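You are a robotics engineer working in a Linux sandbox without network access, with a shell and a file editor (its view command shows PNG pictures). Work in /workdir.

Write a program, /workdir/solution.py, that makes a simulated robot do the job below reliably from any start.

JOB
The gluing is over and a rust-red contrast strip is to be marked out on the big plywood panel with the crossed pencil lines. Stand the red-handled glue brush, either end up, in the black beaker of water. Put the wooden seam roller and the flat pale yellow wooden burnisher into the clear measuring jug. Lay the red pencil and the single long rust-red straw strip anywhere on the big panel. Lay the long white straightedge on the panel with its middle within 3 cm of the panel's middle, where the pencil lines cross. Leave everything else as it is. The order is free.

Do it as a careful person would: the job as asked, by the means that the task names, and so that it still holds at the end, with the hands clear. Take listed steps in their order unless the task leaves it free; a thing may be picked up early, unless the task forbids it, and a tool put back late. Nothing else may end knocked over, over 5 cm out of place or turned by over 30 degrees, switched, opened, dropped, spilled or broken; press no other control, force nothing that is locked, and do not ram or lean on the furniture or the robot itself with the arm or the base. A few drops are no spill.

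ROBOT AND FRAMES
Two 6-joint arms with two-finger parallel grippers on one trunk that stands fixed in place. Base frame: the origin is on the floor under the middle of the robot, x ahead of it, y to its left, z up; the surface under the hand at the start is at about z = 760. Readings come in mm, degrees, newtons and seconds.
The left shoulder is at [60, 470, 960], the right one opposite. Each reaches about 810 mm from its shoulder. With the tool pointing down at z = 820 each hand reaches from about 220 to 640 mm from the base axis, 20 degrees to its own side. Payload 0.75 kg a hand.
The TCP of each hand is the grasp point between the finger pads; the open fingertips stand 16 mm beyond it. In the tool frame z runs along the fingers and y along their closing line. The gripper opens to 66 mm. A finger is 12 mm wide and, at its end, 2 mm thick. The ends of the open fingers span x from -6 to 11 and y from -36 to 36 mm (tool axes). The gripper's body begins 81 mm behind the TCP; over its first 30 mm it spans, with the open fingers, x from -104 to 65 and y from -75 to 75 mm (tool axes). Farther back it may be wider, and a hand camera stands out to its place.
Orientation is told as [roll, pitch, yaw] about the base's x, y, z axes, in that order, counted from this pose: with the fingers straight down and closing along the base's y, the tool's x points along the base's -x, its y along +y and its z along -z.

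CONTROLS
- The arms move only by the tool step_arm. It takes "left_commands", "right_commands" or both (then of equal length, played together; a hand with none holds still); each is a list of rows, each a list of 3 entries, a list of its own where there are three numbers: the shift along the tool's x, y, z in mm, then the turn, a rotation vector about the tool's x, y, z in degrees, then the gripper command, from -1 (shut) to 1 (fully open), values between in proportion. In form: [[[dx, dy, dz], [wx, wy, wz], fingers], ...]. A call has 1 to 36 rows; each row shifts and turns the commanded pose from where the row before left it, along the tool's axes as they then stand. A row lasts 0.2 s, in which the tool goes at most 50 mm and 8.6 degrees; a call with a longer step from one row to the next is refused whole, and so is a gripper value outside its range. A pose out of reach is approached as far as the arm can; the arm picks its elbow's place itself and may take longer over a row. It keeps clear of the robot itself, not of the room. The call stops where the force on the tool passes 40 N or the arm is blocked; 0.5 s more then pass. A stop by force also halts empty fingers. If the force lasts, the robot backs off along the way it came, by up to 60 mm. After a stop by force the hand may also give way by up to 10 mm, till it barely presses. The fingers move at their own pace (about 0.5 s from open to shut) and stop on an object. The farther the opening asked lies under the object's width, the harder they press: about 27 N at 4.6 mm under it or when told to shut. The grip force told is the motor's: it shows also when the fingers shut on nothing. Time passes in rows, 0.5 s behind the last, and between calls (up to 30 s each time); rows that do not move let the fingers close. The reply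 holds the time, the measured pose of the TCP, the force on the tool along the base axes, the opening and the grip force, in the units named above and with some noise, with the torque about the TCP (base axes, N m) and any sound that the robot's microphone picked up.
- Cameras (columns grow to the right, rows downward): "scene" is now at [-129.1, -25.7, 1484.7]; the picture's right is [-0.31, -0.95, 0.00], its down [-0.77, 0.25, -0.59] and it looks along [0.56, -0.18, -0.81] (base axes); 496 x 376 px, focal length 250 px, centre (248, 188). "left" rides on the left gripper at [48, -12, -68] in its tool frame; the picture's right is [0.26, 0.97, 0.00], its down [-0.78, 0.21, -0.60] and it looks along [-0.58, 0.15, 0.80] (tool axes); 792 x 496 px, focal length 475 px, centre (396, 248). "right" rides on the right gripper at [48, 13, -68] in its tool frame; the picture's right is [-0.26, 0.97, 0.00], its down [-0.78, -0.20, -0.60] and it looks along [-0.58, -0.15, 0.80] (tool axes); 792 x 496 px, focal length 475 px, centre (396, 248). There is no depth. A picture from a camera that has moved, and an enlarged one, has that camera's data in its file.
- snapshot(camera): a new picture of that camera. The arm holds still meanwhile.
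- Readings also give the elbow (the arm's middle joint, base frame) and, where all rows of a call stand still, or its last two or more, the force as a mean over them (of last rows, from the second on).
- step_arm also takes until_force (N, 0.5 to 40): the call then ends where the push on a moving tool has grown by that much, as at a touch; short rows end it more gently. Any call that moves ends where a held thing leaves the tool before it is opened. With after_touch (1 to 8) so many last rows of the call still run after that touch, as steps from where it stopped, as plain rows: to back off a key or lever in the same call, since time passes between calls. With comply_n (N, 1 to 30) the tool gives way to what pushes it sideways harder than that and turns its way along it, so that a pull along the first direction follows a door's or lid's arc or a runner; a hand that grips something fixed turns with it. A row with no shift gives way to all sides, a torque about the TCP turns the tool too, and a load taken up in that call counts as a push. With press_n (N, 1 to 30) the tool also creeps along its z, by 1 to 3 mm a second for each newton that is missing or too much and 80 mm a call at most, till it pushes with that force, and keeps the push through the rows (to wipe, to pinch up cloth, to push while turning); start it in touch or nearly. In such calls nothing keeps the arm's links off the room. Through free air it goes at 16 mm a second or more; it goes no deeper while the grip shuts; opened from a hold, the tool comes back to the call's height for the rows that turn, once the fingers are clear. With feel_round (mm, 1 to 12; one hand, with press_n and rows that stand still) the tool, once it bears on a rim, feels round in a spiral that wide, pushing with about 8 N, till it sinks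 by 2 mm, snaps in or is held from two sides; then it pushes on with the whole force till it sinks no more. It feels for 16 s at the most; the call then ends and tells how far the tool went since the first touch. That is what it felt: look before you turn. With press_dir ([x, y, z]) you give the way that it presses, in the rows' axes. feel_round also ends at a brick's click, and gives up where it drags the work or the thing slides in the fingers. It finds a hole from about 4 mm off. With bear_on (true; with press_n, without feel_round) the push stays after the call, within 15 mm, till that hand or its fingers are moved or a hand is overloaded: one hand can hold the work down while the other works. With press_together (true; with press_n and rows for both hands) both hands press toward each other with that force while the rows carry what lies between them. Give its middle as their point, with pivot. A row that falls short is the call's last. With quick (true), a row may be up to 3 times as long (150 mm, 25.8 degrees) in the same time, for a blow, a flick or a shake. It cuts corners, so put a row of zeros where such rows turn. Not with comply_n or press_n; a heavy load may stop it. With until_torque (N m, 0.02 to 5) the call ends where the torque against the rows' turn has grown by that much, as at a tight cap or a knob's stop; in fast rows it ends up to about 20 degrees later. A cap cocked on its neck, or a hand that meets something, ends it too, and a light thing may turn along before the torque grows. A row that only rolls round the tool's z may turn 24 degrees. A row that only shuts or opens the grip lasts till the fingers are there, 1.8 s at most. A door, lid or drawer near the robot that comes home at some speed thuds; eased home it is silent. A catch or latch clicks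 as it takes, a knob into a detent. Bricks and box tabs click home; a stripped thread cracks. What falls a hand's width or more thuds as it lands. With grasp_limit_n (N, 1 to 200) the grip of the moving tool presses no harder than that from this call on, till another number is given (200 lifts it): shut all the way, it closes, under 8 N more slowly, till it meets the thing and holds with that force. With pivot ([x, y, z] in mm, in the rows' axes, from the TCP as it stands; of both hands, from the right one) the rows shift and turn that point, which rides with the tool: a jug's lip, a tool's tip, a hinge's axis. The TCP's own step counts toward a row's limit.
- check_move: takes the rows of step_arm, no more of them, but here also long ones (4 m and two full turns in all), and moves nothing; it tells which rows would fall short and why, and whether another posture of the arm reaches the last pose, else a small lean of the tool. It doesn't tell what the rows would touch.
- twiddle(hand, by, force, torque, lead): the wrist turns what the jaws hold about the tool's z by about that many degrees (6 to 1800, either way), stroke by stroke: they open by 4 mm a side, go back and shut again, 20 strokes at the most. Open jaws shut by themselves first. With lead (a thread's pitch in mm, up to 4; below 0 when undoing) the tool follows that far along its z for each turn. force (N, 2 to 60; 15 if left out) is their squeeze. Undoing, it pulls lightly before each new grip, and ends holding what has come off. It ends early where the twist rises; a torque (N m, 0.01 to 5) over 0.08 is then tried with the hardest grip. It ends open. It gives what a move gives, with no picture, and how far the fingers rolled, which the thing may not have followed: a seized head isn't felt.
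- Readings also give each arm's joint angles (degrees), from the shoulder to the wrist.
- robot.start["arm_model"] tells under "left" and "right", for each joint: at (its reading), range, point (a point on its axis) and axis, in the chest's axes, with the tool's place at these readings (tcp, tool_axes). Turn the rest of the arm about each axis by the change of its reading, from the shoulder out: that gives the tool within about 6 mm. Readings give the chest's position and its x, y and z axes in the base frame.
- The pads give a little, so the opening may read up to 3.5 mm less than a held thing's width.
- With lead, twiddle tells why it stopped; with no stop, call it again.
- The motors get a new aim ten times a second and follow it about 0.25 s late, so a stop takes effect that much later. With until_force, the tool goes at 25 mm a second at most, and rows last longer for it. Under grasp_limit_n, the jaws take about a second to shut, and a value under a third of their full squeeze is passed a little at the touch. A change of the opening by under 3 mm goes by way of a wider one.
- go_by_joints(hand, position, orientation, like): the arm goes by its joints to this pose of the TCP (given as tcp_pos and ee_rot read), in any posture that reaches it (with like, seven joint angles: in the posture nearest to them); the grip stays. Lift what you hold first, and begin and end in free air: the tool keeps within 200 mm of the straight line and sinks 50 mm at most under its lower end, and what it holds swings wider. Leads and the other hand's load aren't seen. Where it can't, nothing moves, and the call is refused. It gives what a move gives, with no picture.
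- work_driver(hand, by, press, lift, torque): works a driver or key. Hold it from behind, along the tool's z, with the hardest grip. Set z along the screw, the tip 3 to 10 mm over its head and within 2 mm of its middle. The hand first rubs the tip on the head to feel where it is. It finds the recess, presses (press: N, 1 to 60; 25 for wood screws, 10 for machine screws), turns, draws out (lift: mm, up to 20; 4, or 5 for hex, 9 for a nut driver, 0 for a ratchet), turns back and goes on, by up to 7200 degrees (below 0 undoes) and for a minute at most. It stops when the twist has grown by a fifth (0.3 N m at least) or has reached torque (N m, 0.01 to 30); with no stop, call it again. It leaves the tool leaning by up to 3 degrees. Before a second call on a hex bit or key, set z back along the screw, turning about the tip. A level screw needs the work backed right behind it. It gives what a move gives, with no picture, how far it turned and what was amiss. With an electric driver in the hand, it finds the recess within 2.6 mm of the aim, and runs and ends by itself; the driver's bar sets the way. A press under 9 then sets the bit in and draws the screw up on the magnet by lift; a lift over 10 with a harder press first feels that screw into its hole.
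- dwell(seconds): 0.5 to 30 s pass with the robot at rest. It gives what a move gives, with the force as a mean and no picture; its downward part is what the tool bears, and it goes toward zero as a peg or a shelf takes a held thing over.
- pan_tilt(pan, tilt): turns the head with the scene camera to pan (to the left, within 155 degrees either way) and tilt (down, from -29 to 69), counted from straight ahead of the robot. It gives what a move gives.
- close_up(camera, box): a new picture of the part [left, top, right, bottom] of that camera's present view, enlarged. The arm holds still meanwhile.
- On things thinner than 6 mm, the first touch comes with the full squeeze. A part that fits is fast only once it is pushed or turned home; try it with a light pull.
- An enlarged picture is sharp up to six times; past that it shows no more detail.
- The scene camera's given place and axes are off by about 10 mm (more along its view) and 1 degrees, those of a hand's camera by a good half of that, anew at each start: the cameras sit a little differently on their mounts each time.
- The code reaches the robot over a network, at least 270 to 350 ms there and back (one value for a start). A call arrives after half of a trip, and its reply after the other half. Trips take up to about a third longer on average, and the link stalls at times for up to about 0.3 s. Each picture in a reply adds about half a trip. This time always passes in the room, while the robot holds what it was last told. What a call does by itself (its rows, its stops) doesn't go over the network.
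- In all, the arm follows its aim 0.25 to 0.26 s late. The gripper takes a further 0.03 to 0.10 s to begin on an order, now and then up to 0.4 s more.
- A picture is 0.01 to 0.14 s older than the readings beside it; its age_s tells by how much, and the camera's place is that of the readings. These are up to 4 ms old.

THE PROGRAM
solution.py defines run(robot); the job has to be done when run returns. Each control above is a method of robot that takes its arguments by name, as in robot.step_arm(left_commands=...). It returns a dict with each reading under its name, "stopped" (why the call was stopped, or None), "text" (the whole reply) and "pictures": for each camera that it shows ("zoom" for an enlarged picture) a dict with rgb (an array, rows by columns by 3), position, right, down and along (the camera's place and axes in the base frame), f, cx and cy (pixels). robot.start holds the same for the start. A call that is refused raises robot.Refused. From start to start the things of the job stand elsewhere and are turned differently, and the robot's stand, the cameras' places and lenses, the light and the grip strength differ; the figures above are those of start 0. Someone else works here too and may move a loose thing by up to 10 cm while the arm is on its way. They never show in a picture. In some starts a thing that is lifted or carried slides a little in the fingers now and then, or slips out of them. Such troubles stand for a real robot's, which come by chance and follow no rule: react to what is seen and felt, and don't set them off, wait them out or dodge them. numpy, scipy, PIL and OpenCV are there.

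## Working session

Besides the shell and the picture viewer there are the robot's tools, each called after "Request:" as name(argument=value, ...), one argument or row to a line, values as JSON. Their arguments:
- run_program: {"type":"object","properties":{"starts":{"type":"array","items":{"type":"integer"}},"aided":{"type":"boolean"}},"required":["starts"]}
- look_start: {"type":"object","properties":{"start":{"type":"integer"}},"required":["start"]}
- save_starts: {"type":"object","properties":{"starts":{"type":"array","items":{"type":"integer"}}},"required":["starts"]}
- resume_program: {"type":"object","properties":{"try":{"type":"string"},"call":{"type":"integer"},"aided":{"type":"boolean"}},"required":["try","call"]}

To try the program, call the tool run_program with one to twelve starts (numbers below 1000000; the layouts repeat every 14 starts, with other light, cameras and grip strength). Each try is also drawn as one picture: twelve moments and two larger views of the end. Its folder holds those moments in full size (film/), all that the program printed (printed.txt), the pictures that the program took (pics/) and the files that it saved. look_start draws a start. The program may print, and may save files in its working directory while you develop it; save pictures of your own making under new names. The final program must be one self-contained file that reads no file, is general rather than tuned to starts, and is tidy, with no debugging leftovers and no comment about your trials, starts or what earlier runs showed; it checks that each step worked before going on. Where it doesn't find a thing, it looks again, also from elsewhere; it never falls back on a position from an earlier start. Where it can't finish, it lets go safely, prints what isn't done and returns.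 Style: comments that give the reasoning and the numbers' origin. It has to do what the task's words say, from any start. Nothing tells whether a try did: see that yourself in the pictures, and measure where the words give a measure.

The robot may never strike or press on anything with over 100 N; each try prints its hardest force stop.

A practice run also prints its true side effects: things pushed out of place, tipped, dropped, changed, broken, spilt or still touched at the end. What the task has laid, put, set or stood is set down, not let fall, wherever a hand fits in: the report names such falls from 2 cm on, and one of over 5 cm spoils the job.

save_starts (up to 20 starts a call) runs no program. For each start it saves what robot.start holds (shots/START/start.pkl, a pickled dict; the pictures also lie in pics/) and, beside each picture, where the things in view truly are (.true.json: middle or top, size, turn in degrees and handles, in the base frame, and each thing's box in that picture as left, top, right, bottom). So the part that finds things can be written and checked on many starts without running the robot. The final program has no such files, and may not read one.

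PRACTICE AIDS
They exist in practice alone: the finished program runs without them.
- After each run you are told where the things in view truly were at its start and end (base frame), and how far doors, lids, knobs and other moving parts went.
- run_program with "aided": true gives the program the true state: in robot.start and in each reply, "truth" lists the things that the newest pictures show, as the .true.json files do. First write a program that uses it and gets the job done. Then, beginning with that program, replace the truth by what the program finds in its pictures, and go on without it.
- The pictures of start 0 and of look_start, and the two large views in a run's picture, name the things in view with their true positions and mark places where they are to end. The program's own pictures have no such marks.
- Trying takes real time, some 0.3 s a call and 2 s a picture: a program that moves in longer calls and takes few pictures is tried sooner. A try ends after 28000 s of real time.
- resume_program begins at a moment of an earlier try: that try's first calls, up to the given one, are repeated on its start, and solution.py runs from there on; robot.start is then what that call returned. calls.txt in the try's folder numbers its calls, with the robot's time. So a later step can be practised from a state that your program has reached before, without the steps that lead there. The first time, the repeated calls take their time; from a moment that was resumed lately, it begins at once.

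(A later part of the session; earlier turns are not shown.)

View /workdir/view/a.png

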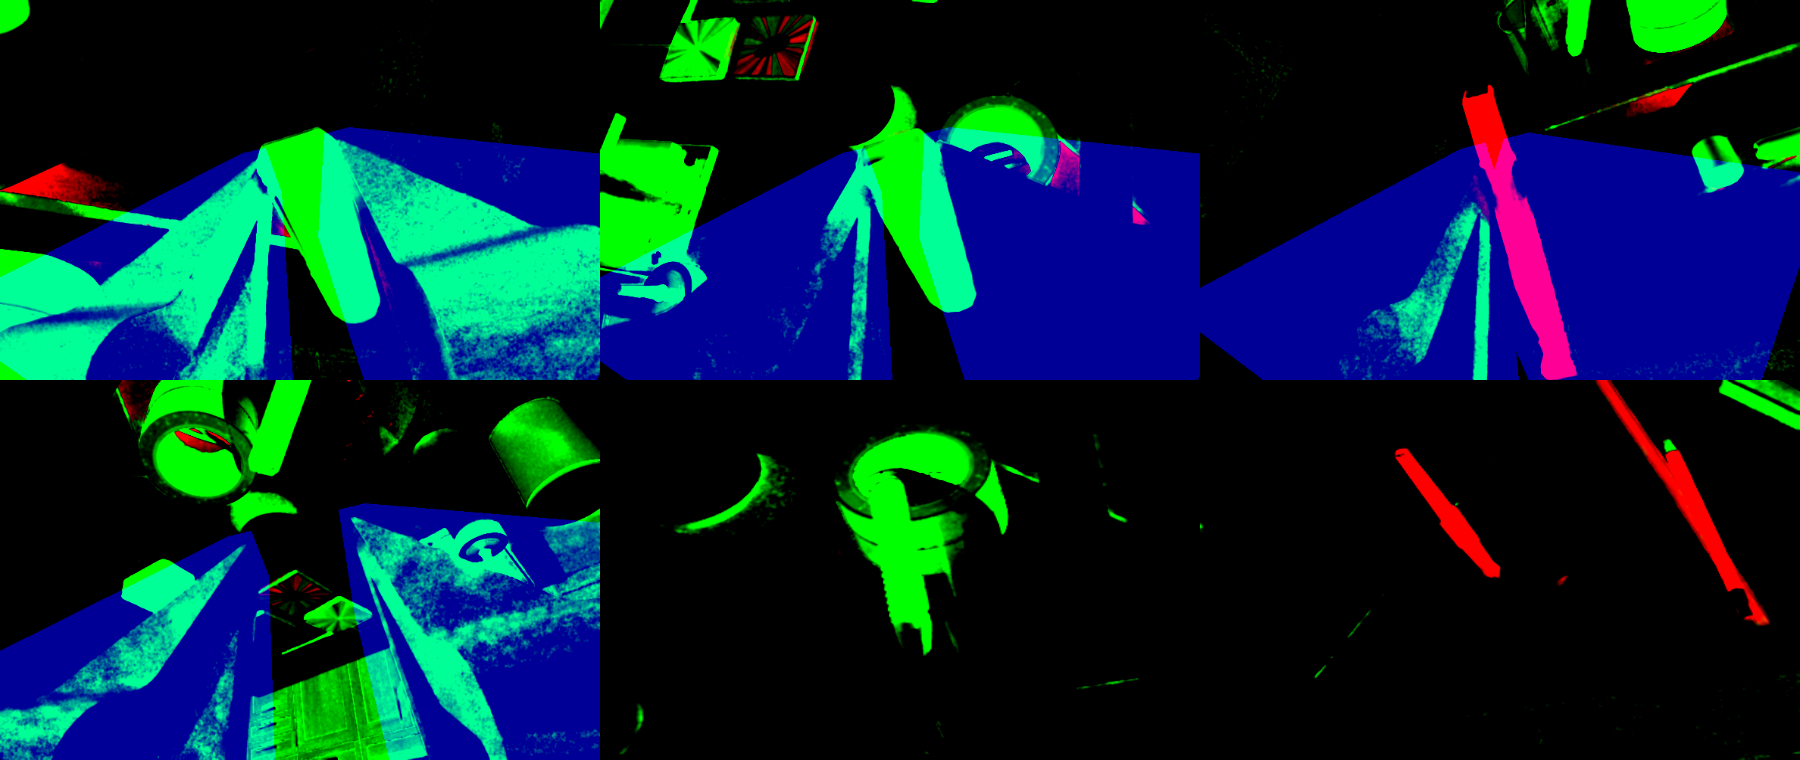

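```bash
cd /workdir; ls; ls src dev; wc -l src/*.py; cat src/a_base.py
```

```text
dev
pics
runs
shots
solution.py
src
start0
view
dev:
__pycache__
c14.pkl
c16.pkl
c17.pkl
c18.pkl
c20.pkl
c22.pkl
c23.pkl
c25.pkl
c27.pkl
c29.pkl
c33.pkl
c35.pkl
c38.pkl
c40.pkl
cache.py
calls.py
ed.py
kin.py
m1.py
m10.py
m11.py
m2.py
m3.py
m4.py
m5.py
m6.py
m7.py
m8.py
m9.py
mont.py
mount.py
p1.py
p2.py
p3.py
pics.py
q1.py
q10.py
q2.py
q3.py
q4.py
q5.py
q6.py
q7.py
q8.py
q9.py
rec.py
reg0.pkl
reg1.pkl
reg12.pkl
reg3.pkl
rp.py
stub.py
summ.py
t0.py
t1.py
t2.py
t3.py
t4.py
t5.py
t6.py
t7.py
tr.py
vis.py
x1.py

src:
a_base.py
b_arm.py
c_map.py
d_things.py
e_space.py
f_plan.py
g_job.py
  220 src/a_base.py
  218 src/b_arm.py
  196 src/c_map.py
  299 src/d_things.py
  184 src/e_space.py
  183 src/f_plan.py
  301 src/g_job.py
 1601 total
"""Clears the gluing tools away and sets the panel up for marking out.

The right arm does all the work. The scene camera gives a top-down map of the bench, scaled
and levelled on the panel. The hand camera, matched against that map, gives the arm's joint
errors, so that the fingers can be put where the map says. Each thing is then looked for
afresh, picked, carried, set down and checked, until a last look finds nothing left to do.

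Units are mm and degrees. Places are in the map's frame, which is the base frame to within
the scene camera's error.
"""
import cv2
import numpy as np
from scipy import ndimage
from scipy.optimize import least_squares, minimize
from scipy.spatial.transform import Rotation

TABLE = 760.0                  # bench top, as given
PANEL = TABLE + 9.0            # top of the 9 mm plywood
PANEL_HALF = (200.0, 125.0)    # the panel measures 400 x 250
UP = np.array([0.0, 0.0, 1.0])


class Setback(Exception):
    """A step did not work out; the thing is looked for and tried again."""


# ---------------------------------------------------------------- geometry

# Most of these take one value or a whole batch, so that plans can be tried by the hundred.

def rot(axis, deg):
    i = 'xyz'.index(axis)
    j, k = (i + 1) % 3, (i + 2) % 3
    R = np.zeros(np.shape(deg) + (3, 3))
    R[..., i, i] = 1
    R[..., j, j] = R[..., k, k] = np.cos(np.radians(deg))
    R[..., k, j] = np.sin(np.radians(deg))
    R[..., j, k] = -R[..., k, j]
    return R


def back(R):
    return np.swapaxes(R, -1, -2)


def turned(R, v):
    return (R @ np.asarray(v)[..., None])[..., 0]


def spread_out(p, R, points):
    """Points given in the frame (p, R), in the outer frame."""
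    return p[..., None, :] + points @ back(R)


def xyz(x, y, z):
    return np.stack(np.broadcast_arrays(x, y, z), -1).astype(float)


def turn(vector):
    """Rotation matrix of a rotation vector in degrees."""
    return cv2.Rodrigues(np.radians(np.asarray(vector, float)))[0]


def turn_of(R):
    return np.degrees(Rotation.from_matrix(R).as_rotvec())


def unit(deg):
    return np.stack([np.cos(np.radians(deg)), np.sin(np.radians(deg))], -1)


def bearing(v):
    return np.degrees(np.arctan2(v[..., 1], v[..., 0]))


def wrap(deg, period=360):
    return (deg + period / 2) % period - period / 2


def length(v):
    return np.linalg.norm(v, axis=-1)


def at_height(xy, z):
    xy = np.asarray(xy, float)
    return np.concatenate([xy, np.broadcast_to(z, xy.shape[:-1])[..., None]], -1)


TOOL_DOWN = np.diag([-1.0, 1.0, -1.0])     # tool axes at orientation [0, 0, 0]


def pointing(heading, lean=0.0, toward=0.0):
    """Fingers down, hand camera looking to `heading`, then the tips swung by `lean` to `toward`."""
    return rot('z', toward) @ rot('y', -lean) @ rot('z', heading - toward) @ TOOL_DOWN


# ---------------------------------------------------------------- cameras and maps

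class View:
    """One picture with its pinhole camera."""

    def __init__(self, picture, place=None, axes=None):
        self.picture = picture
        self.rgb = picture['rgb']
        self.f = picture['f']
        self.centre = np.array([picture['cx'], picture['cy']]) - 0.5
        self.place = np.array(picture['position'], float) if place is None else place
        if axes is None:
            told = np.array([picture['right'], picture['down'], picture['along']]).T
            axes = Rotation.from_matrix(told).as_matrix()
        self.axes = axes
        self.clear = None          # pixels that the robot's own fingers do not hide
        self.tints = None

    def pixel(self, points):
        d = (np.asarray(points, float) - self.place) @ self.axes
        return self.centre + self.f * d[..., :2] / np.maximum(d[..., 2:], 1e-3)

    def ray(self, pixels):
        u = (np.asarray(pixels, float) - self.centre) / self.f
        return np.concatenate([u, np.ones_like(u[..., :1])], -1) @ self.axes.T

    def margin(self, pixels):
        """How many pixels inside the picture; not above 0 where outside or hidden."""
        h, w = self.rgb.shape[:2]
        u, v = pixels[..., 0], pixels[..., 1]
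        inside = np.minimum(np.minimum(u, w - 1 - u), np.minimum(v, h - 1 - v))
        if self.clear is not None:
            inside = inside * self.clear[v.clip(0, h - 1).astype(int), u.clip(0, w - 1).astype(int)]
        return inside


def along_ray(origin, direction, z):
    return origin + direction * ((z - origin[2]) / direction[..., 2])[..., None]


def sample(image, pixels):
    """Bilinear values at an array of pixels with at least two leading axes."""
    flat = np.clip(pixels, -9, 9999).astype(np.float32).reshape(len(pixels), -1, 2)
    values = cv2.remap(image, flat, None, cv2.INTER_LINEAR, borderMode=cv2.BORDER_REPLICATE)
    return values.reshape(pixels.shape[:-1] + image.shape[2:])


def blur(image, sigma):
    return cv2.GaussianBlur(image.astype(np.float32), (0, 0), sigma)


def grow(mask, radius):
    size = 2 * int(round(radius)) + 1
    return cv2.dilate(mask.astype(np.uint8), cv2.getStructuringElement(cv2.MORPH_ELLIPSE, (size, size))) > 0


class Grid:
    """A top-down raster: columns run along x, rows along y."""

    def __init__(self, low, high, step):
        self.low, self.step = np.array(low, float), step
        nx, ny = np.ceil((np.array(high) - self.low) / step).astype(int)
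        self.shape = (ny, nx)
        self.xy = np.stack(np.meshgrid(np.arange(nx), np.arange(ny)), -1) * step + self.low

    def cell(self, points):
        return (np.asarray(points)[..., :2] - self.low) / self.step

    def place(self, cells):
        return np.asarray(cells) * self.step + self.low

    def read(self, raster, points):
        c = np.rint(self.cell(points)).astype(int)
        return raster[c[..., 1].clip(0, self.shape[0] - 1), c[..., 0].clip(0, self.shape[1] - 1)]

    def drape(self, views, z, images=None):
        """The views (or images made of them) projected on the plane z and blended; and where seen."""
        total, weight = 0.0, np.zeros(self.shape, np.float32)
        points = at_height(self.xy, z)
        for view, image in zip(views, images or [v.rgb for v in views]):
            pixels = view.pixel(points)
            w = np.clip(view.margin(pixels) - 1, 0, None).astype(np.float32) ** 2
            total = total + sample(image, pixels).reshape(self.shape + (-1,)) * w[..., None]
            weight += w
        return total / np.maximum(weight, 1e-6)[..., None], weight > 0


# What the right arm can work on, with room around it.
BENCH_LOW, BENCH_HIGH = (200, -780), (900, 280)
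BENCH_EDGE = 265               # nearer than this the cameras see past the bench's front


def thin_out(points, spacing):
    return points[np.unique(np.floor(points / spacing), axis=0, return_index=True)[1]]


def ramp(value, zero, one):
    return np.clip((value - zero) / (one - zero), 0, 1)


def climb(score, start, spread, rounds=10, count=200):
    """Cross-entropy search for the best parameters; `score` rates a whole batch of them at once."""
    random = np.random.default_rng(0)
    mean, root = np.array(start, float), np.diag(np.array(spread, float))
    for _ in range(rounds):
        tries = mean + random.standard_normal((count, len(root))) @ root
        best = tries[np.argsort(-score(tries))[:count // 8]]
        mean, root = best.mean(0), (best - mean) / np.sqrt(len(best))
    return mean


def search(score, low, high, count=3000, restarts=4):
    """The best parameters within bounds: a scatter of tries, then a climb from the best few."""
    low, high = np.array(low, float), np.array(high, float)
    tries = np.random.default_rng(1).uniform(low, high, (count, len(low)))
    scores = np.concatenate([score(batch) for batch in np.array_split(tries, count // 250)])

    def bounded(x):
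        inside = x.clip(low, high)
        return score(inside) - (np.abs(x - inside) / (high - low + 1e-9)).sum(1)

    tops = np.array([climb(bounded, x, 0.07 * (high - low), 12, 100).clip(low, high)
                     for x in tries[np.argsort(-scores)[:restarts]]])
    return tops[np.argmax(score(tops))]
```

```bash
cd /workdir; cat src/b_arm.py
```

```text
# ---------------------------------------------------------------- the right arm

# Links, from robot.start["arm_model"]: upper arm 300 long with a 60 offset, forearm 300, hand 200.
SHOULDER = np.array([60.0, -470.0, 960.0])
UPPER_ARM = np.array([60.0, 0.0, 300.0])
FOREARM, HAND = 300.0, 200.0
WRIST_TO_TOOL = np.array([[0.0, 0, 1], [0, 1, 0], [-1, 0, 0]])
# The joints' ranges less a margin; the elbow and the wrist are also kept from straightening,
# where the joints would have to race to follow a Cartesian row.
LOWEST = np.array([-60, -60, 27, -150, 14, -166.0])
HIGHEST = np.array([120, 64, 165, 150, 120, 166.0])
# Friction makes each joint rest behind its command by about LAG, and its weight makes it sag.
# At the shoulder both grow with the reach, by the second row for each 300 mm. From the readings.
LAG = np.array([[0.15, 0.55, 0.35, 0.22, 0.22, 0.2], [0, 0.5, 0, 0, 0, 0]])
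SAG = np.array([[0.0, 0.1, 0.5, 0.0, 0.0, 0.0], [0, 1.1, 0, 0, 0, 0]])
FULL_OPENING = 66.0
TIP = 16.0                     # the fingertips stand this far beyond the TCP
PARKED = (np.array([300.0, -530, 1080]), pointing(0))     # clear of the scene camera's view


def forward(q):
    """TCP, tool axes, elbow and wrist for six joint angles."""
    q = np.moveaxis(q, -1, 0)
    upper = rot('z', q[0]) @ rot('y', q[1])
    elbow = SHOULDER + upper @ UPPER_ARM
    fore = upper @ rot('y', q[2] - 90)
    wrist = elbow + FOREARM * fore[..., 0]
    hand = fore @ rot('x', q[3]) @ rot('y', q[4]) @ rot('x', q[5])
    return wrist + HAND * hand[..., 0], hand @ WRIST_TO_TOOL, elbow, wrist


def inverse(p, R):
    """Joint angles with the elbow up and the wrist bent down."""
    w = p - HAND * R[..., 2] - SHOULDER
    upper = length(UPPER_ARM)
    d = np.clip(length(w), 50, upper + FOREARM - 0.01)
    offset = np.degrees(np.arctan2(UPPER_ARM[0], UPPER_ARM[2]))
    at_shoulder = np.degrees(np.arccos((upper ** 2 + d * d - FOREARM ** 2) / (2 * upper * d)))
    at_elbow = np.degrees(np.arccos((upper ** 2 + FOREARM ** 2 - d * d) / (2 * upper * FOREARM)))
    q = [bearing(w), np.degrees(np.arccos(w[..., 2] / length(w))) - at_shoulder - offset, 180 - at_elbow + offset]
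    M = back(rot('z', q[0]) @ rot('y', q[1] + q[2] - 90)) @ R @ WRIST_TO_TOOL.T
    wrist = [np.arctan2(M[..., 1, 0], -M[..., 2, 0]), np.arccos(M[..., 0, 0].clip(-1, 1)),
             np.arctan2(M[..., 0, 1], M[..., 0, 2])]
    q[2] = q[2] - 0.2 * np.maximum(length(w) - d, 0)      # the farther out of reach, the farther past its limit
    return np.stack(q + list(np.degrees(wrist)), -1)


def leeway(q):
    """Degrees to the nearest joint limit; below 0 if one is passed."""
    return np.minimum(q - LOWEST, HIGHEST - q).min(-1)


def told_pose(reply, hand):
    R = Rotation.from_euler('xyz', reply[hand + '_ee_rot'], degrees=True).as_matrix() @ TOOL_DOWN
    return np.array(reply[hand + '_tcp_pos'], float), R


def rows_between(start, end, fingers, mm=45.0, deg=8.0):
    """step_arm rows along the straight line from one pose to another."""
    (p, R), (p_end, R_end) = start, end
    w = turn_of(R.T @ R_end)
    n = int(max(1, np.ceil(length(p_end - p) / mm), np.ceil(length(w) / deg)))
    return [[((R @ turn(w * i / n)).T @ (p_end - p) / n).tolist(), (w / n).tolist(), fingers]
            for i in range(n)]


class Arm:
    """The right arm: where it truly is, and moves that make up for its friction."""

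    # The error model: six joint offsets, shift and turn of the hand camera on its mount, shift
    # and turn of the arm's base in the map. These are the sizes expected of them.
    SPREAD = np.r_[[3.0] * 6, [6.0] * 3, [0.7] * 3, [15.0] * 3, [0.4, 0.4, 1.0]]

    def __init__(self, robot):
        self.robot = robot
        self.errors = np.zeros(18)
        self.fingers = 1.0
        self.caution = 0.0             # extra distance to keep from the robot's own body
        self.note(robot.start)
        p, R = told_pose(robot.start, 'right')
        camera = View(robot.start['pictures']['right'])
        self.mount = (R.T @ (camera.place - p), R.T @ camera.axes)
        self.resume()

    def note(self, reply):
        self.q = inverse(*told_pose(reply, 'right'))
        self.opening = reply['right_opening']
        self.push = reply.get('right_mean force', reply['right_ft_force'])[2]      # upward, friction included
        self.posture = list(reply['right_joint angles'])

    def resume(self):
        """At the start and after a stop the command is only known to stand near the arm."""
        self.command, self.command_known = self.q.copy(), False
        self.sense = np.zeros(6)       # which way each joint last moved
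        self.trim = np.zeros(6)        # what LAG and SAG miss in the present posture

    def true_pose(self, q, errors=None):
        e = self.errors if errors is None else errors
        p, R = forward(q + e[:6])[:2]
        base = turn(e[15:])
        return SHOULDER + e[12:15] + (p - SHOULDER) @ base.T, base @ R

    def joints(self, p, R):
        """The readings at which the tool truly has this pose."""
        base = turn(self.errors[15:])
        return inverse(SHOULDER + (p - SHOULDER - self.errors[12:15]) @ base, base.T @ R) - self.errors[:6]

    @property
    def pose(self):
        return self.true_pose(self.q)

    def camera_pose(self, q, errors=None):
        e = self.errors if errors is None else errors
        p, R = self.true_pose(q, e)
        return p + R @ (self.mount[0] + e[6:9]), R @ turn(e[9:12]) @ self.mount[1]

    def view(self, shot):
        """A shot of the hand camera, placed by the error model, with the fingers masked out."""
        picture, q, opening = shot
        view = View(picture, *self.camera_pose(q))
        p, R = self.true_pose(q)
        clear = np.ones(view.rgb.shape[:2], np.uint8)
        slack = 2 if self.errors.any() else 9       # the mount's error, until it is known
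        for side in (-1, 1):
            corners = [(2.5 + x * (half + slack), side * (opening / 2 + y), z)
                       for z, half, thick in ((TIP + slack, 6, 3), (-40, 24, 34))
                       for x in (-1, 1) for y in (-slack, thick + slack)]
            outline = cv2.convexHull(view.pixel(p + np.array(corners) @ R.T).clip(-9999, 9999).astype(np.int32))
            cv2.fillConvexPoly(clear, outline, 0)
        view.clear = clear
        return view

    def shoot(self):
        """A hand picture, with the joint angles that go with the camera place told in it."""
        picture = self.robot.snapshot(camera='right')['pictures']['right']
        told = View(picture)
        R = told.axes @ self.mount[1].T
        return picture, inverse(told.place - R @ self.mount[0], R), self.opening

    def play(self, rows, **options):
        for first in range(0, len(rows), 36):
            reply = self.robot.step_arm(right_commands=rows[first:first + 36], **options)
            self.note(reply)
            if reply['stopped']:
                self.resume()
                raise Setback('the arm was stopped: %s' % reply['stopped'])
            if 'right hand out of reach' in reply['text']:
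                self.resume()
                self.caution += 10
                raise Setback('the arm could not get there')

    def follow(self, path, rest=1):
        """Through these joint angles, one a row, each command led by the joint's lag."""
        rows, last = [], self.q
        for q in path:
            # A joint takes up its lag the other way over 0.3 degrees, so that noise does not.
            self.sense = np.clip(self.sense + (q - last) / 0.3, -1, 1)
            tcp, _, elbow, wrist = forward(q)
            reach = [1, (0.45 * elbow + 0.35 * wrist + 0.2 * tcp - SHOULDER)[:2] @ unit(q[0]) / 300]
            command = q + (reach @ LAG) * self.sense - reach @ SAG + self.trim
            rows += rows_between(forward(self.command)[:2], forward(command)[:2], self.fingers)
            self.command, last = command, q
        self.play(rows + [[[0, 0, 0], [0, 0, 0], self.fingers]] * rest)

    def swing_path(self, start, end, mm=32.0):
        """Joint-linear steps short enough for one row each."""
        (p, R), (p_end, R_end) = forward(start)[:2], forward(end)[:2]
        n = int(max(1, np.ceil(np.abs(end - start).max() / 6.5), np.ceil(length(p_end - p) / mm),
                    np.ceil(length(turn_of(R.T @ R_end)) / 7)))
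        return [start + (end - start) * i / n for i in range(1, n + 1)]

    def line_path(self, start, end, mm):
        (p, R), (p_end, R_end) = start, end
        w = turn_of(R.T @ R_end)
        n = int(max(1, np.ceil(length(p_end - p) / mm), np.ceil(length(w) / 4)))
        return [self.joints(p + (p_end - p) * i / n, R @ turn(w * i / n)) for i in range(1, n + 1)]

    def swing(self, *stations):
        """Briskly through free air, by way of these joint angles."""
        if not self.command_known:
            # Rows only add to the command, whereas this call sets it outright.
            p, R = forward(self.q)[:2]
            angles = Rotation.from_matrix(R @ TOOL_DOWN).as_euler('xyz', degrees=True)
            self.command, self.command_known = self.q.copy(), True
            self.note(self.robot.go_by_joints(hand='right', position=p.tolist(), orientation=angles.tolist(),
                                              like=self.posture))
        self.trim = np.zeros(6)
        stations = (self.q,) + stations
        self.follow([q for a, b in zip(stations, stations[1:]) for q in self.swing_path(a, b)], rest=2)

    def slide(self, p, R, mm=12.0, free=True):
        """Slowly along a straight line; returns by how much the TCP misses its aim.

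        Where nothing is touched (`free`), the miss is friction, and the next move makes up for it.
        """
        path = self.line_path(self.pose, (p, R), mm)
        self.follow(path, rest=2)
        if free:
            self.trim = (self.trim + path[-1] - self.q).clip(-1.2, 1.2)
        return self.pose[0] - p

    def dwell(self):
        self.note(self.robot.dwell(seconds=0.5))

    def grip(self, opening, **options):
        self.fingers = float(np.clip(2 * opening / FULL_OPENING - 1, -1, 1))
        self.play([[[0, 0, 0], [0, 0, 0], self.fingers]] * 2, **options)


def withdraw_left_hand(robot):
    """The left hand has no part in the job; if it hangs over the work it goes back to its side."""
    p, R = told_pose(robot.start, 'left')
    if p[1] < 350:
        # Near its own base and high, where nothing on the bench reaches.
        rows = rows_between((p, R), (np.array([200.0, 300, 1130]), R), 1.0, mm=25)
        robot.step_arm(left_commands=rows)
```

```bash
cd /workdir; cat src/d_things.py
```

```text
# ---------------------------------------------------------------- finding the things

def tints(rgb):
    """How much each pixel has of each colour. Hue and saturation withstand shade and exposure."""
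    r, g, b = blur(rgb, 0.6).transpose(2, 0, 1)
    hue = (g - b) / np.maximum(r - b, 1)       # 0 is red and 1 yellow; the plywood is at 0.37
    saturation = (r - b) / (r + 10)            # the plywood's is 0.2
    lit = ramp(r, 50, 90)
    yellowness = ramp((g - b) / (r + 60), 0.115, 0.155) * lit      # shadows on the plywood stay under this
    return {'red': ramp(hue, 0.21, 0.15) * ramp(saturation, 0.25, 0.45) * lit,
            'rust': ramp(hue, 0.12, 0.19) * ramp(hue, 0.40, 0.33) * ramp(saturation, 0.28, 0.45) * lit,
            'beech': ramp(hue, 0.36, 0.44) * ramp(hue, 0.70, 0.60) * yellowness,
            'yellow': ramp(hue, 0.47, 0.57) * yellowness,
            'white': ramp(saturation, 0.12, 0.06) * ramp(saturation, -0.2, -0.12) * ramp(r, 110, 150)}


class Kind:
    """A long thing. Outlines are pairs of (mm along it from its middle, half width there)."""

    def __init__(self, name, thickness, flank, hold, outline, droop=0.0, **coloured):
        self.name, self.thickness = name, thickness
        self.hold = hold           # the stretch along it that is good to grip
        self.droop = droop         # how far its ends hang when it is carried
        self.flank = flank         # heights of its near and far contour in a slanting view
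        self.outline = np.array(outline, float).T
        self.half = self.outline[0, -1]
        self.stations = np.linspace(-self.half, self.half, int(self.half / 4) * 2 + 1)
        # For each colour, points that have it (weight 1) and points round it that do not (-1):
        # rows of place along and across, weight, and the outline's normal along and across.
        self.probes = {}
        for tint, edge in coloured.items():
            along, half = np.array(edge, float).T
            s = np.linspace(along[0] + 1, along[-1] - 1, int(np.clip(np.ptp(along) / 5, 3, 30)))
            w = np.interp(s, along, half)
            points = [(s, side * across, weight, 0, side) for side in (-1, 1)
                      for across, weight in ((0.3 * w, 1), (w - 1.2, 1), (w + 2, -1), (w + 5, -1))]
            points += [(along[end] + way * beyond, np.linspace(-0.6, 0.6, 4) * half[end], weight, way, 0)
                       for end, way in ((0, -1), (-1, 1)) for beyond, weight in ((-2, 1), (2.5, -1))]
            self.probes[tint] = np.concatenate([np.stack(np.broadcast_arrays(*p), 1) for p in points])

    def half_width(self, s):
        return np.interp(s, *self.outline)


# Sizes as measured in the pictures. The brush runs from handle to bristles, the roller from
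# handle to wheel (its wire frame included), the burnisher from its blunt to its pointed end.
BRUSH = Kind('glue brush', 8, (-2.5, 2.5), (-70, 25), [(-91, 3), (-22, 6.2), (30, 4.2), (44, 10), (91, 10.5)],
             red=[(-91, 3), (-22, 6.2), (30, 4.2), (44, 9.3)], yellow=[(67, 10), (91, 10)])
ROLLER = Kind('seam roller', 26, (-4, 4), (-62, 22), [(-76, 8), (-70, 11), (-30, 12), (0, 10.5), (31, 7), (36, 24), (76, 20)],
              beech=[(-76, 8), (-70, 11), (-30, 12), (0, 10.5), (31, 7), (41, 2), (44, 18), (76, 18)])
BURNISHER = Kind('burnisher', 9, (-3, 3), (-62, 50), [(-75, 10.5), (50, 12.7), (68, 8), (75, 2)],
                 yellow=[(-75, 10.5), (50, 12.7), (68, 8), (75, 2)])
PENCIL = Kind('pencil', 7.5, (-1.5, 1.5), (-45, 45), [(-86, 3.8), (86, 3.8)],
              red=[(-63, 3.8), (73, 3.8)], beech=[(73, 3.5), (85, 1.5)])
STRAW = Kind('rust straw', 0.5, (0, 0), (-25, 25), [(-140, 4.5), (140, 4.5)], 35, rust=[(-140, 4.5), (140, 4.5)])
STRAIGHTEDGE = Kind('straightedge', 8, (4, 4), (-60, 60), [(-209, 20), (209, 20)], white=[(-205, 20), (205, 20)])
KINDS = [ROLLER, BURNISHER, BRUSH, STRAIGHTEDGE, PENCIL, STRAW]
LOOK_ALIKES = [{BRUSH, PENCIL}, {ROLLER, BURNISHER}]
FOUND = 0.5                    # a thing's own outline scores 0.7 to 0.95, chance likenesses under 0.5


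class Thing:
    """A thing's pose: its middle, and axes along it, across it and through its thickness."""

    def __init__(self, kind, middle, axes, score=1.0):
        self.kind, self.middle, self.axes, self.score = kind, middle, axes, score

    @property
    def yaw(self):
        return bearing(self.axes[..., 0])

    def at(self, s, across=0.0, up=0.0):
        return spread_out(self.middle, self.axes, xyz(s, across, up))

    def hull(self):
        """Points on its four long edges."""
        s, w = self.kind.stations, self.kind.half_width(self.kind.stations)
        return np.concatenate([self.at(s, a * w, b * self.kind.thickness / 2) for a in (-1, 1) for b in (-1, 1)], -2)


def resting(kind, xy, yaw, panel):
    """The thing as it lies there: on the bench, on the panel, or tipped over the panel's edge."""
    s = kind.stations
    flat = Thing(kind, at_height(xy, 0), rot('z', yaw))
    floor = np.max([panel.floor(flat.at(s, side * 0.5 * kind.half_width(s))) for side in (-1, 1)], 0)
    # It comes to rest on the line that clears the floor everywhere and holds its middle lowest.
    slopes = np.array(sorted(np.linspace(-0.15, 0.15, 61), key=abs))
    heights = (floor - slopes[:, None] * s).max(1)
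    i = np.argmin(heights.round(2))
    return Thing(kind, at_height(xy, heights[i] + kind.thickness / 2), flat.axes @ rot('y', -np.degrees(slopes[i])))


def probe_points(probes, poses, lift=0.0):
    """Where the probes lie for each of a batch of poses (x, y, yaw, z, slope)."""
    x = poses[:, None]
    s, across = probes[:, 0], probes[:, 1]
    xy = x[..., :2] + s[:, None] * unit(x[..., 2]) + across[:, None] * unit(x[..., 2] + 90)
    return at_height(xy, x[..., 3] + s * x[..., 4] + lift)


def refine(thing, views, panel, stereo=False, share=0.4):
    """Fits the outline to the views. With `stereo` they also tell its height and slope."""
    kind = thing.kind
    start = np.r_[thing.middle[:2], thing.yaw, thing.middle[2], thing.axes[2, 0]]
    parts = []
    for view in views:
        for tint, probes in kind.probes.items():
            points = probe_points(probes, start[None])[0]
            seen = view.margin(view.pixel(points)) > 4
            if seen.any():
                view.tints = view.tints or tints(view.rgb)
                far = (((points - view.place) @ thing.axes)[:, :2] * probes[:, 3:]).sum(1) > 0
                image = blur(view.tints[tint], 0.8 * view.f / length(thing.middle - view.place))
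                parts.append((view, probes[seen], np.take(kind.flank, far[seen]), image))
    weight = sum((part[1][:, 2] > 0).sum() for part in parts)
    if weight < share * sum((probes[:, 2] > 0).sum() for probes in kind.probes.values()):
        return Thing(kind, thing.middle, thing.axes, 0.0)

    def match(poses):
        return sum(sample(image, view.pixel(probe_points(probes, poses, lift))) @ probes[:, 2]
                   for view, probes, lift, image in parts) / weight

    # What the views leave open stays as it was: a shift of 10 mm costs a little of the score.
    scale = np.array([10, 10, 600 / kind.half, 6, 8 / kind.half])
    best = climb(lambda poses: match(poses) - 0.01 * (((poses - start) / scale) ** 2).sum(1),
                 start, 0.35 * scale * [1, 1, 1, stereo, stereo], rounds=12 if stereo else 7, count=120)
    # Only the ends tell the place along it, so that is searched by itself.
    slides = np.arange(-kind.half, kind.half, 1.0)
    poses = best + slides[:, None] * np.r_[unit(best[2]), 0, best[4], 0]
    scores = match(poses)
    best = poses[np.argmax(ndimage.gaussian_filter1d(scores, 2) - 0.03 * np.abs(slides) / kind.half)]
    if stereo:
        found = Thing(kind, best[[0, 1, 3]], rot('z', best[2]) @ rot('y', -np.degrees(best[4])))
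    else:
        found = resting(kind, best[:2], best[2], panel)
    found.score = scores.max()
    return found


def find_things(views, panel, kinds=KINDS):
    """The things that show in views taken from one place, by kind."""
    grid = Grid((BENCH_EDGE, BENCH_LOW[1]), BENCH_HIGH, 1.5)
    maps = tints(grid.drape(views, PANEL + 2)[0])
    matches = []
    for kind in kinds:
        # Any pixel of the main colour may be the middle, with the thing running as the edges there do.
        image = maps[next(iter(kind.probes))]
        gy, gx = np.gradient(blur(image, 1.5))
        grain = np.degrees(np.arctan2(blur(2 * gx * gy, 14), blur(gx * gx - gy * gy, 14))) / 2 + 90
        cells = np.argwhere((image > 0.5) & (grid.xy[..., 0] > BENCH_EDGE + 30))
        cells = tuple(cells[::len(cells) // 4000 + 1].T)
        if len(cells[0]) == 0:
            continue
        poses = np.concatenate([np.c_[grid.xy[cells], grain[cells] + flip, np.zeros((len(cells[0]), 2))]
                                for flip in (0, 180)])
        scores = sum(sample(maps[tint], grid.cell(probe_points(probes, poses))) @ probes[:, 2]
                     for tint, probes in kind.probes.items())
        for _ in range(4):
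            x = poses[np.argmax(scores)]
            scores[(length(poses[:, :2] - x[:2]) < 0.7 * kind.half) & (np.abs(wrap(poses[:, 2] - x[2])) < 20)] = -np.inf
            match = refine(resting(kind, x[:2], x[2], panel), views, panel)
            if match.score > 0.3:       # once more, as its height is known only once its place is
                matches.append(refine(match, views, panel))
    found = {}
    for match in sorted(matches, key=lambda thing: -thing.score):
        taken = any({match.kind, kind} in LOOK_ALIKES and abs(wrap(match.yaw - other.yaw, 180)) < 10
                    and (np.abs((match.middle - other.middle) @ other.axes)[:2] < (80, 6)).all()
                    for kind, other in found.items())
        if match.score > FOUND and match.kind not in found and not taken:
            found[match.kind] = match
    return found


class Vessel:
    """A round vessel: inner radius at its floor and rim, and the circles (z, radius) that show."""

    def __init__(self, name, floor, rim, radii, circles, handle=None):
        self.name, self.floor, self.rim, self.radii = name, floor, rim, radii
        self.circles, self.handle = circles, handle
        self.xy, self.spout, self.contents = None, None, {}

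    def radius(self, z):
        return np.interp(z, (self.floor, self.rim), self.radii)

    def find(self, viewpoints, low=BENCH_LOW, high=BENCH_HIGH):
        """Its place and how well its circles show; `viewpoints` holds a list of views for each."""
        grid = Grid(np.array(low) - 70, np.array(high) + 70, 1.5)
        total = 0.0
        for views in viewpoints:
            for z, radius in self.circles:
                rgb, seen = grid.drape(views, z)
                # Both vessels are colourless and dim, which the round rolls of tape are not.
                plain = ~grow(~seen | (np.ptp(rgb, axis=2) > 0.2 * rgb.max(2) + 14) | (rgb.mean(2) > 190), 2)
                gy, gx = np.gradient(blur(np.log(rgb.mean(2) + 10), 0.7))
                edge = (gx + 1j * gy) ** 2
                edge = edge / (np.abs(edge) + 0.025 ** 2) * plain       # strong edges count no more than fair ones
                reach = int(radius / grid.step) + 3
                y, x = np.mgrid[-reach:reach + 1, -reach:reach + 1]
                ring = np.exp(-(np.hypot(x, y) - radius / grid.step) ** 2 / 1.5)
                ring = ring / ring.sum() * np.exp(2j * np.arctan2(y, x))
                for part in (np.real, np.imag):
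                    total = total + cv2.filter2D(part(edge).astype(np.float32), -1, part(ring).astype(np.float32),
                                                 borderType=cv2.BORDER_CONSTANT)
        peak = np.array(cv2.minMaxLoc(total)[3])
        near = np.clip(total - 0.8 * total.max(), 0, None) * (length(grid.xy - grid.place(peak)) < 5)
        return np.tensordot(near, grid.xy, 2) / (near.sum() + 1e-9), total.max() / len(self.circles) / len(viewpoints)

    def rim_radius(self, way):
        """The spout is a bulge of 10.5 mm in the jug's rim."""
        return self.circles[0][1] + 10.5 * np.exp(-(wrap(way) / 16) ** 2)

    def find_spout(self, views):
        """The clear handle hardly shows, but it is opposite the spout, and the rim shows as a light line."""
        ways, aside = np.arange(0, 360, 3), np.arange(-18, 19, 3)
        radii = self.rim_radius(aside) + np.array([-3.5, -0.5, 2.5])[:, None, None]
        line = at_height(self.xy + radii[..., None] * unit(ways[:, None] + aside), self.rim)
        total = 0.0
        for view in views:
            pixels = view.pixel(line)
            level = sample(np.log(blur(view.rgb.mean(2), 0.6) + 10), pixels)
            total = total + ((level[1] - level[::2].max(0)).clip(0, 0.05) * (view.margin(pixels[1]) > 6)).sum(1)
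        return ways[np.argmax(total)]

    def points(self):
        """Points on its wall and, if it has them, on spout and handle."""
        heights = np.r_[self.rim - np.array([0, 10, 25, 45, 65]), np.arange(TABLE + 3, self.rim - 75, 20)]
        points = [at_height(self.xy + (self.radius(z) + 1.5) * unit(np.arange(0, 360, 8)), z) for z in heights]
        if self.handle:
            aside = np.arange(-18, 19, 6)
            points.append(at_height(self.xy + self.rim_radius(aside)[:, None] * unit(self.spout + aside), self.rim))
            z, r = np.array(self.handle, float).T
            points += [at_height(self.xy - r[:, None] * unit(self.spout) + across * unit(self.spout + 90), z)
                       for across in (-13, 0, 13)]
        return np.concatenate(points)

    def content_points(self):
        return np.concatenate([np.zeros((0, 3))] + [thin_out(thing.hull(), 5) for thing in self.contents.values()])


# Sizes as measured in the pictures; the handle's outside as (z, distance from the jug's axis).
JUG = Vessel('jug', TABLE + 7, TABLE + 145, (45, 56.5), [(905, 59.5), (760, 50), (760, 39.5)],
             handle=[(896, 66), (897, 77), (894, 87), (885, 95), (870, 99), (850, 99), (830, 99), (810, 97)])
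BEAKER = Vessel('beaker', TABLE + 4, TABLE + 85, (26, 33), [(844, 35), (809, 31), (762, 29)])


class Likeness:
    """Rates batches of poses of a thing off the bench, held or standing, against some views."""

    def __init__(self, kind, views, place):
        self.kind, self.parts = kind, []
        for view in views:
            view.tints = view.tints or tints(view.rgb)
            self.parts += [(view, probes, blur(view.tints[tint], view.f / length(place - view.place)))
                           for tint, probes in kind.probes.items()]
        self.most = sum((probes[:, 2] > 0).sum() for _, probes, _ in self.parts)

    def __call__(self, things):
        total = 0.0
        for view, probes, image in self.parts:
            s, across, weight = probes[:, :3].T
            spine = things.at(s)
            side = np.cross(things.axes[..., 0], things.middle - view.place)
            side /= length(side)[..., None]
            # The probes are turned to face the camera and drawn in to the width that it sees.
            w, facing = self.kind.half_width(s), (side * things.axes[..., 1]).sum(-1, keepdims=True) ** 2
            seen = np.sqrt(w ** 2 * facing + np.minimum(w, self.kind.thickness / 2) ** 2 * (1 - facing))
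            pixels = view.pixel(spine + side[:, None] * (across + across.clip(-w, w) * (seen / w - 1))[..., None])
            total = total + (sample(image, pixels) * (view.margin(pixels) > 2)) @ weight
        return total / self.most


def standing(kind, vessel, down, tilt, toward, spin, foot, aside, gap):
    """A thing with its `down` end (1 or -1) `gap` above the vessel's floor and its top tilted `toward`."""
    # Without spin, the face that lay upward, and the hand with it, looks away from the tilt.
    axes = rot('z', toward) @ rot('y', tilt) @ rot('z', spin + 90 * (down + 1)) @ rot('y', 90 * down)
    lowest = Thing(kind, np.zeros(3), axes).hull()[..., 2].min(-1)
    middle = turned(rot('z', toward), xyz(foot, aside, 0)) - (kind.half * down)[..., None] * axes[..., 0]
    return Thing(kind, at_height(vessel.xy + middle[..., :2], vessel.floor + gap - lowest), axes)


def find_standing(kind, vessel, views):
    """The pose, leaning on the vessel's wall, in which the thing fits the views best."""
    likeness = Likeness(kind, views, at_height(vessel.xy, vessel.rim))
    low, high = vessel.radii

    def build(x):
        down, foot_way, foot_out, top_way, top_out, spin, gap = x.T
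        foot = np.sqrt(foot_out)[..., None] * (low - 3) * unit(foot_way)
        run = top_out[..., None] * unit(top_way) - foot
        toward, tilt = bearing(run), np.degrees(np.arctan2(length(run), vessel.rim - vessel.floor))
        return standing(kind, vessel, np.where(down > 0, 1, -1), tilt, toward, spin,
                        (foot * unit(toward)).sum(-1), (foot * unit(toward + 90)).sum(-1), gap)

    x = search(lambda x: likeness(build(x)), [-1, -200, 0, -200, 0.5 * high, -100, 0],
               [1, 200, 1, 200, high + 10, 100, 12], count=10000, restarts=6)
    thing = build(x)
    thing.score = likeness(build(x[None]))[0]
    return thing
```

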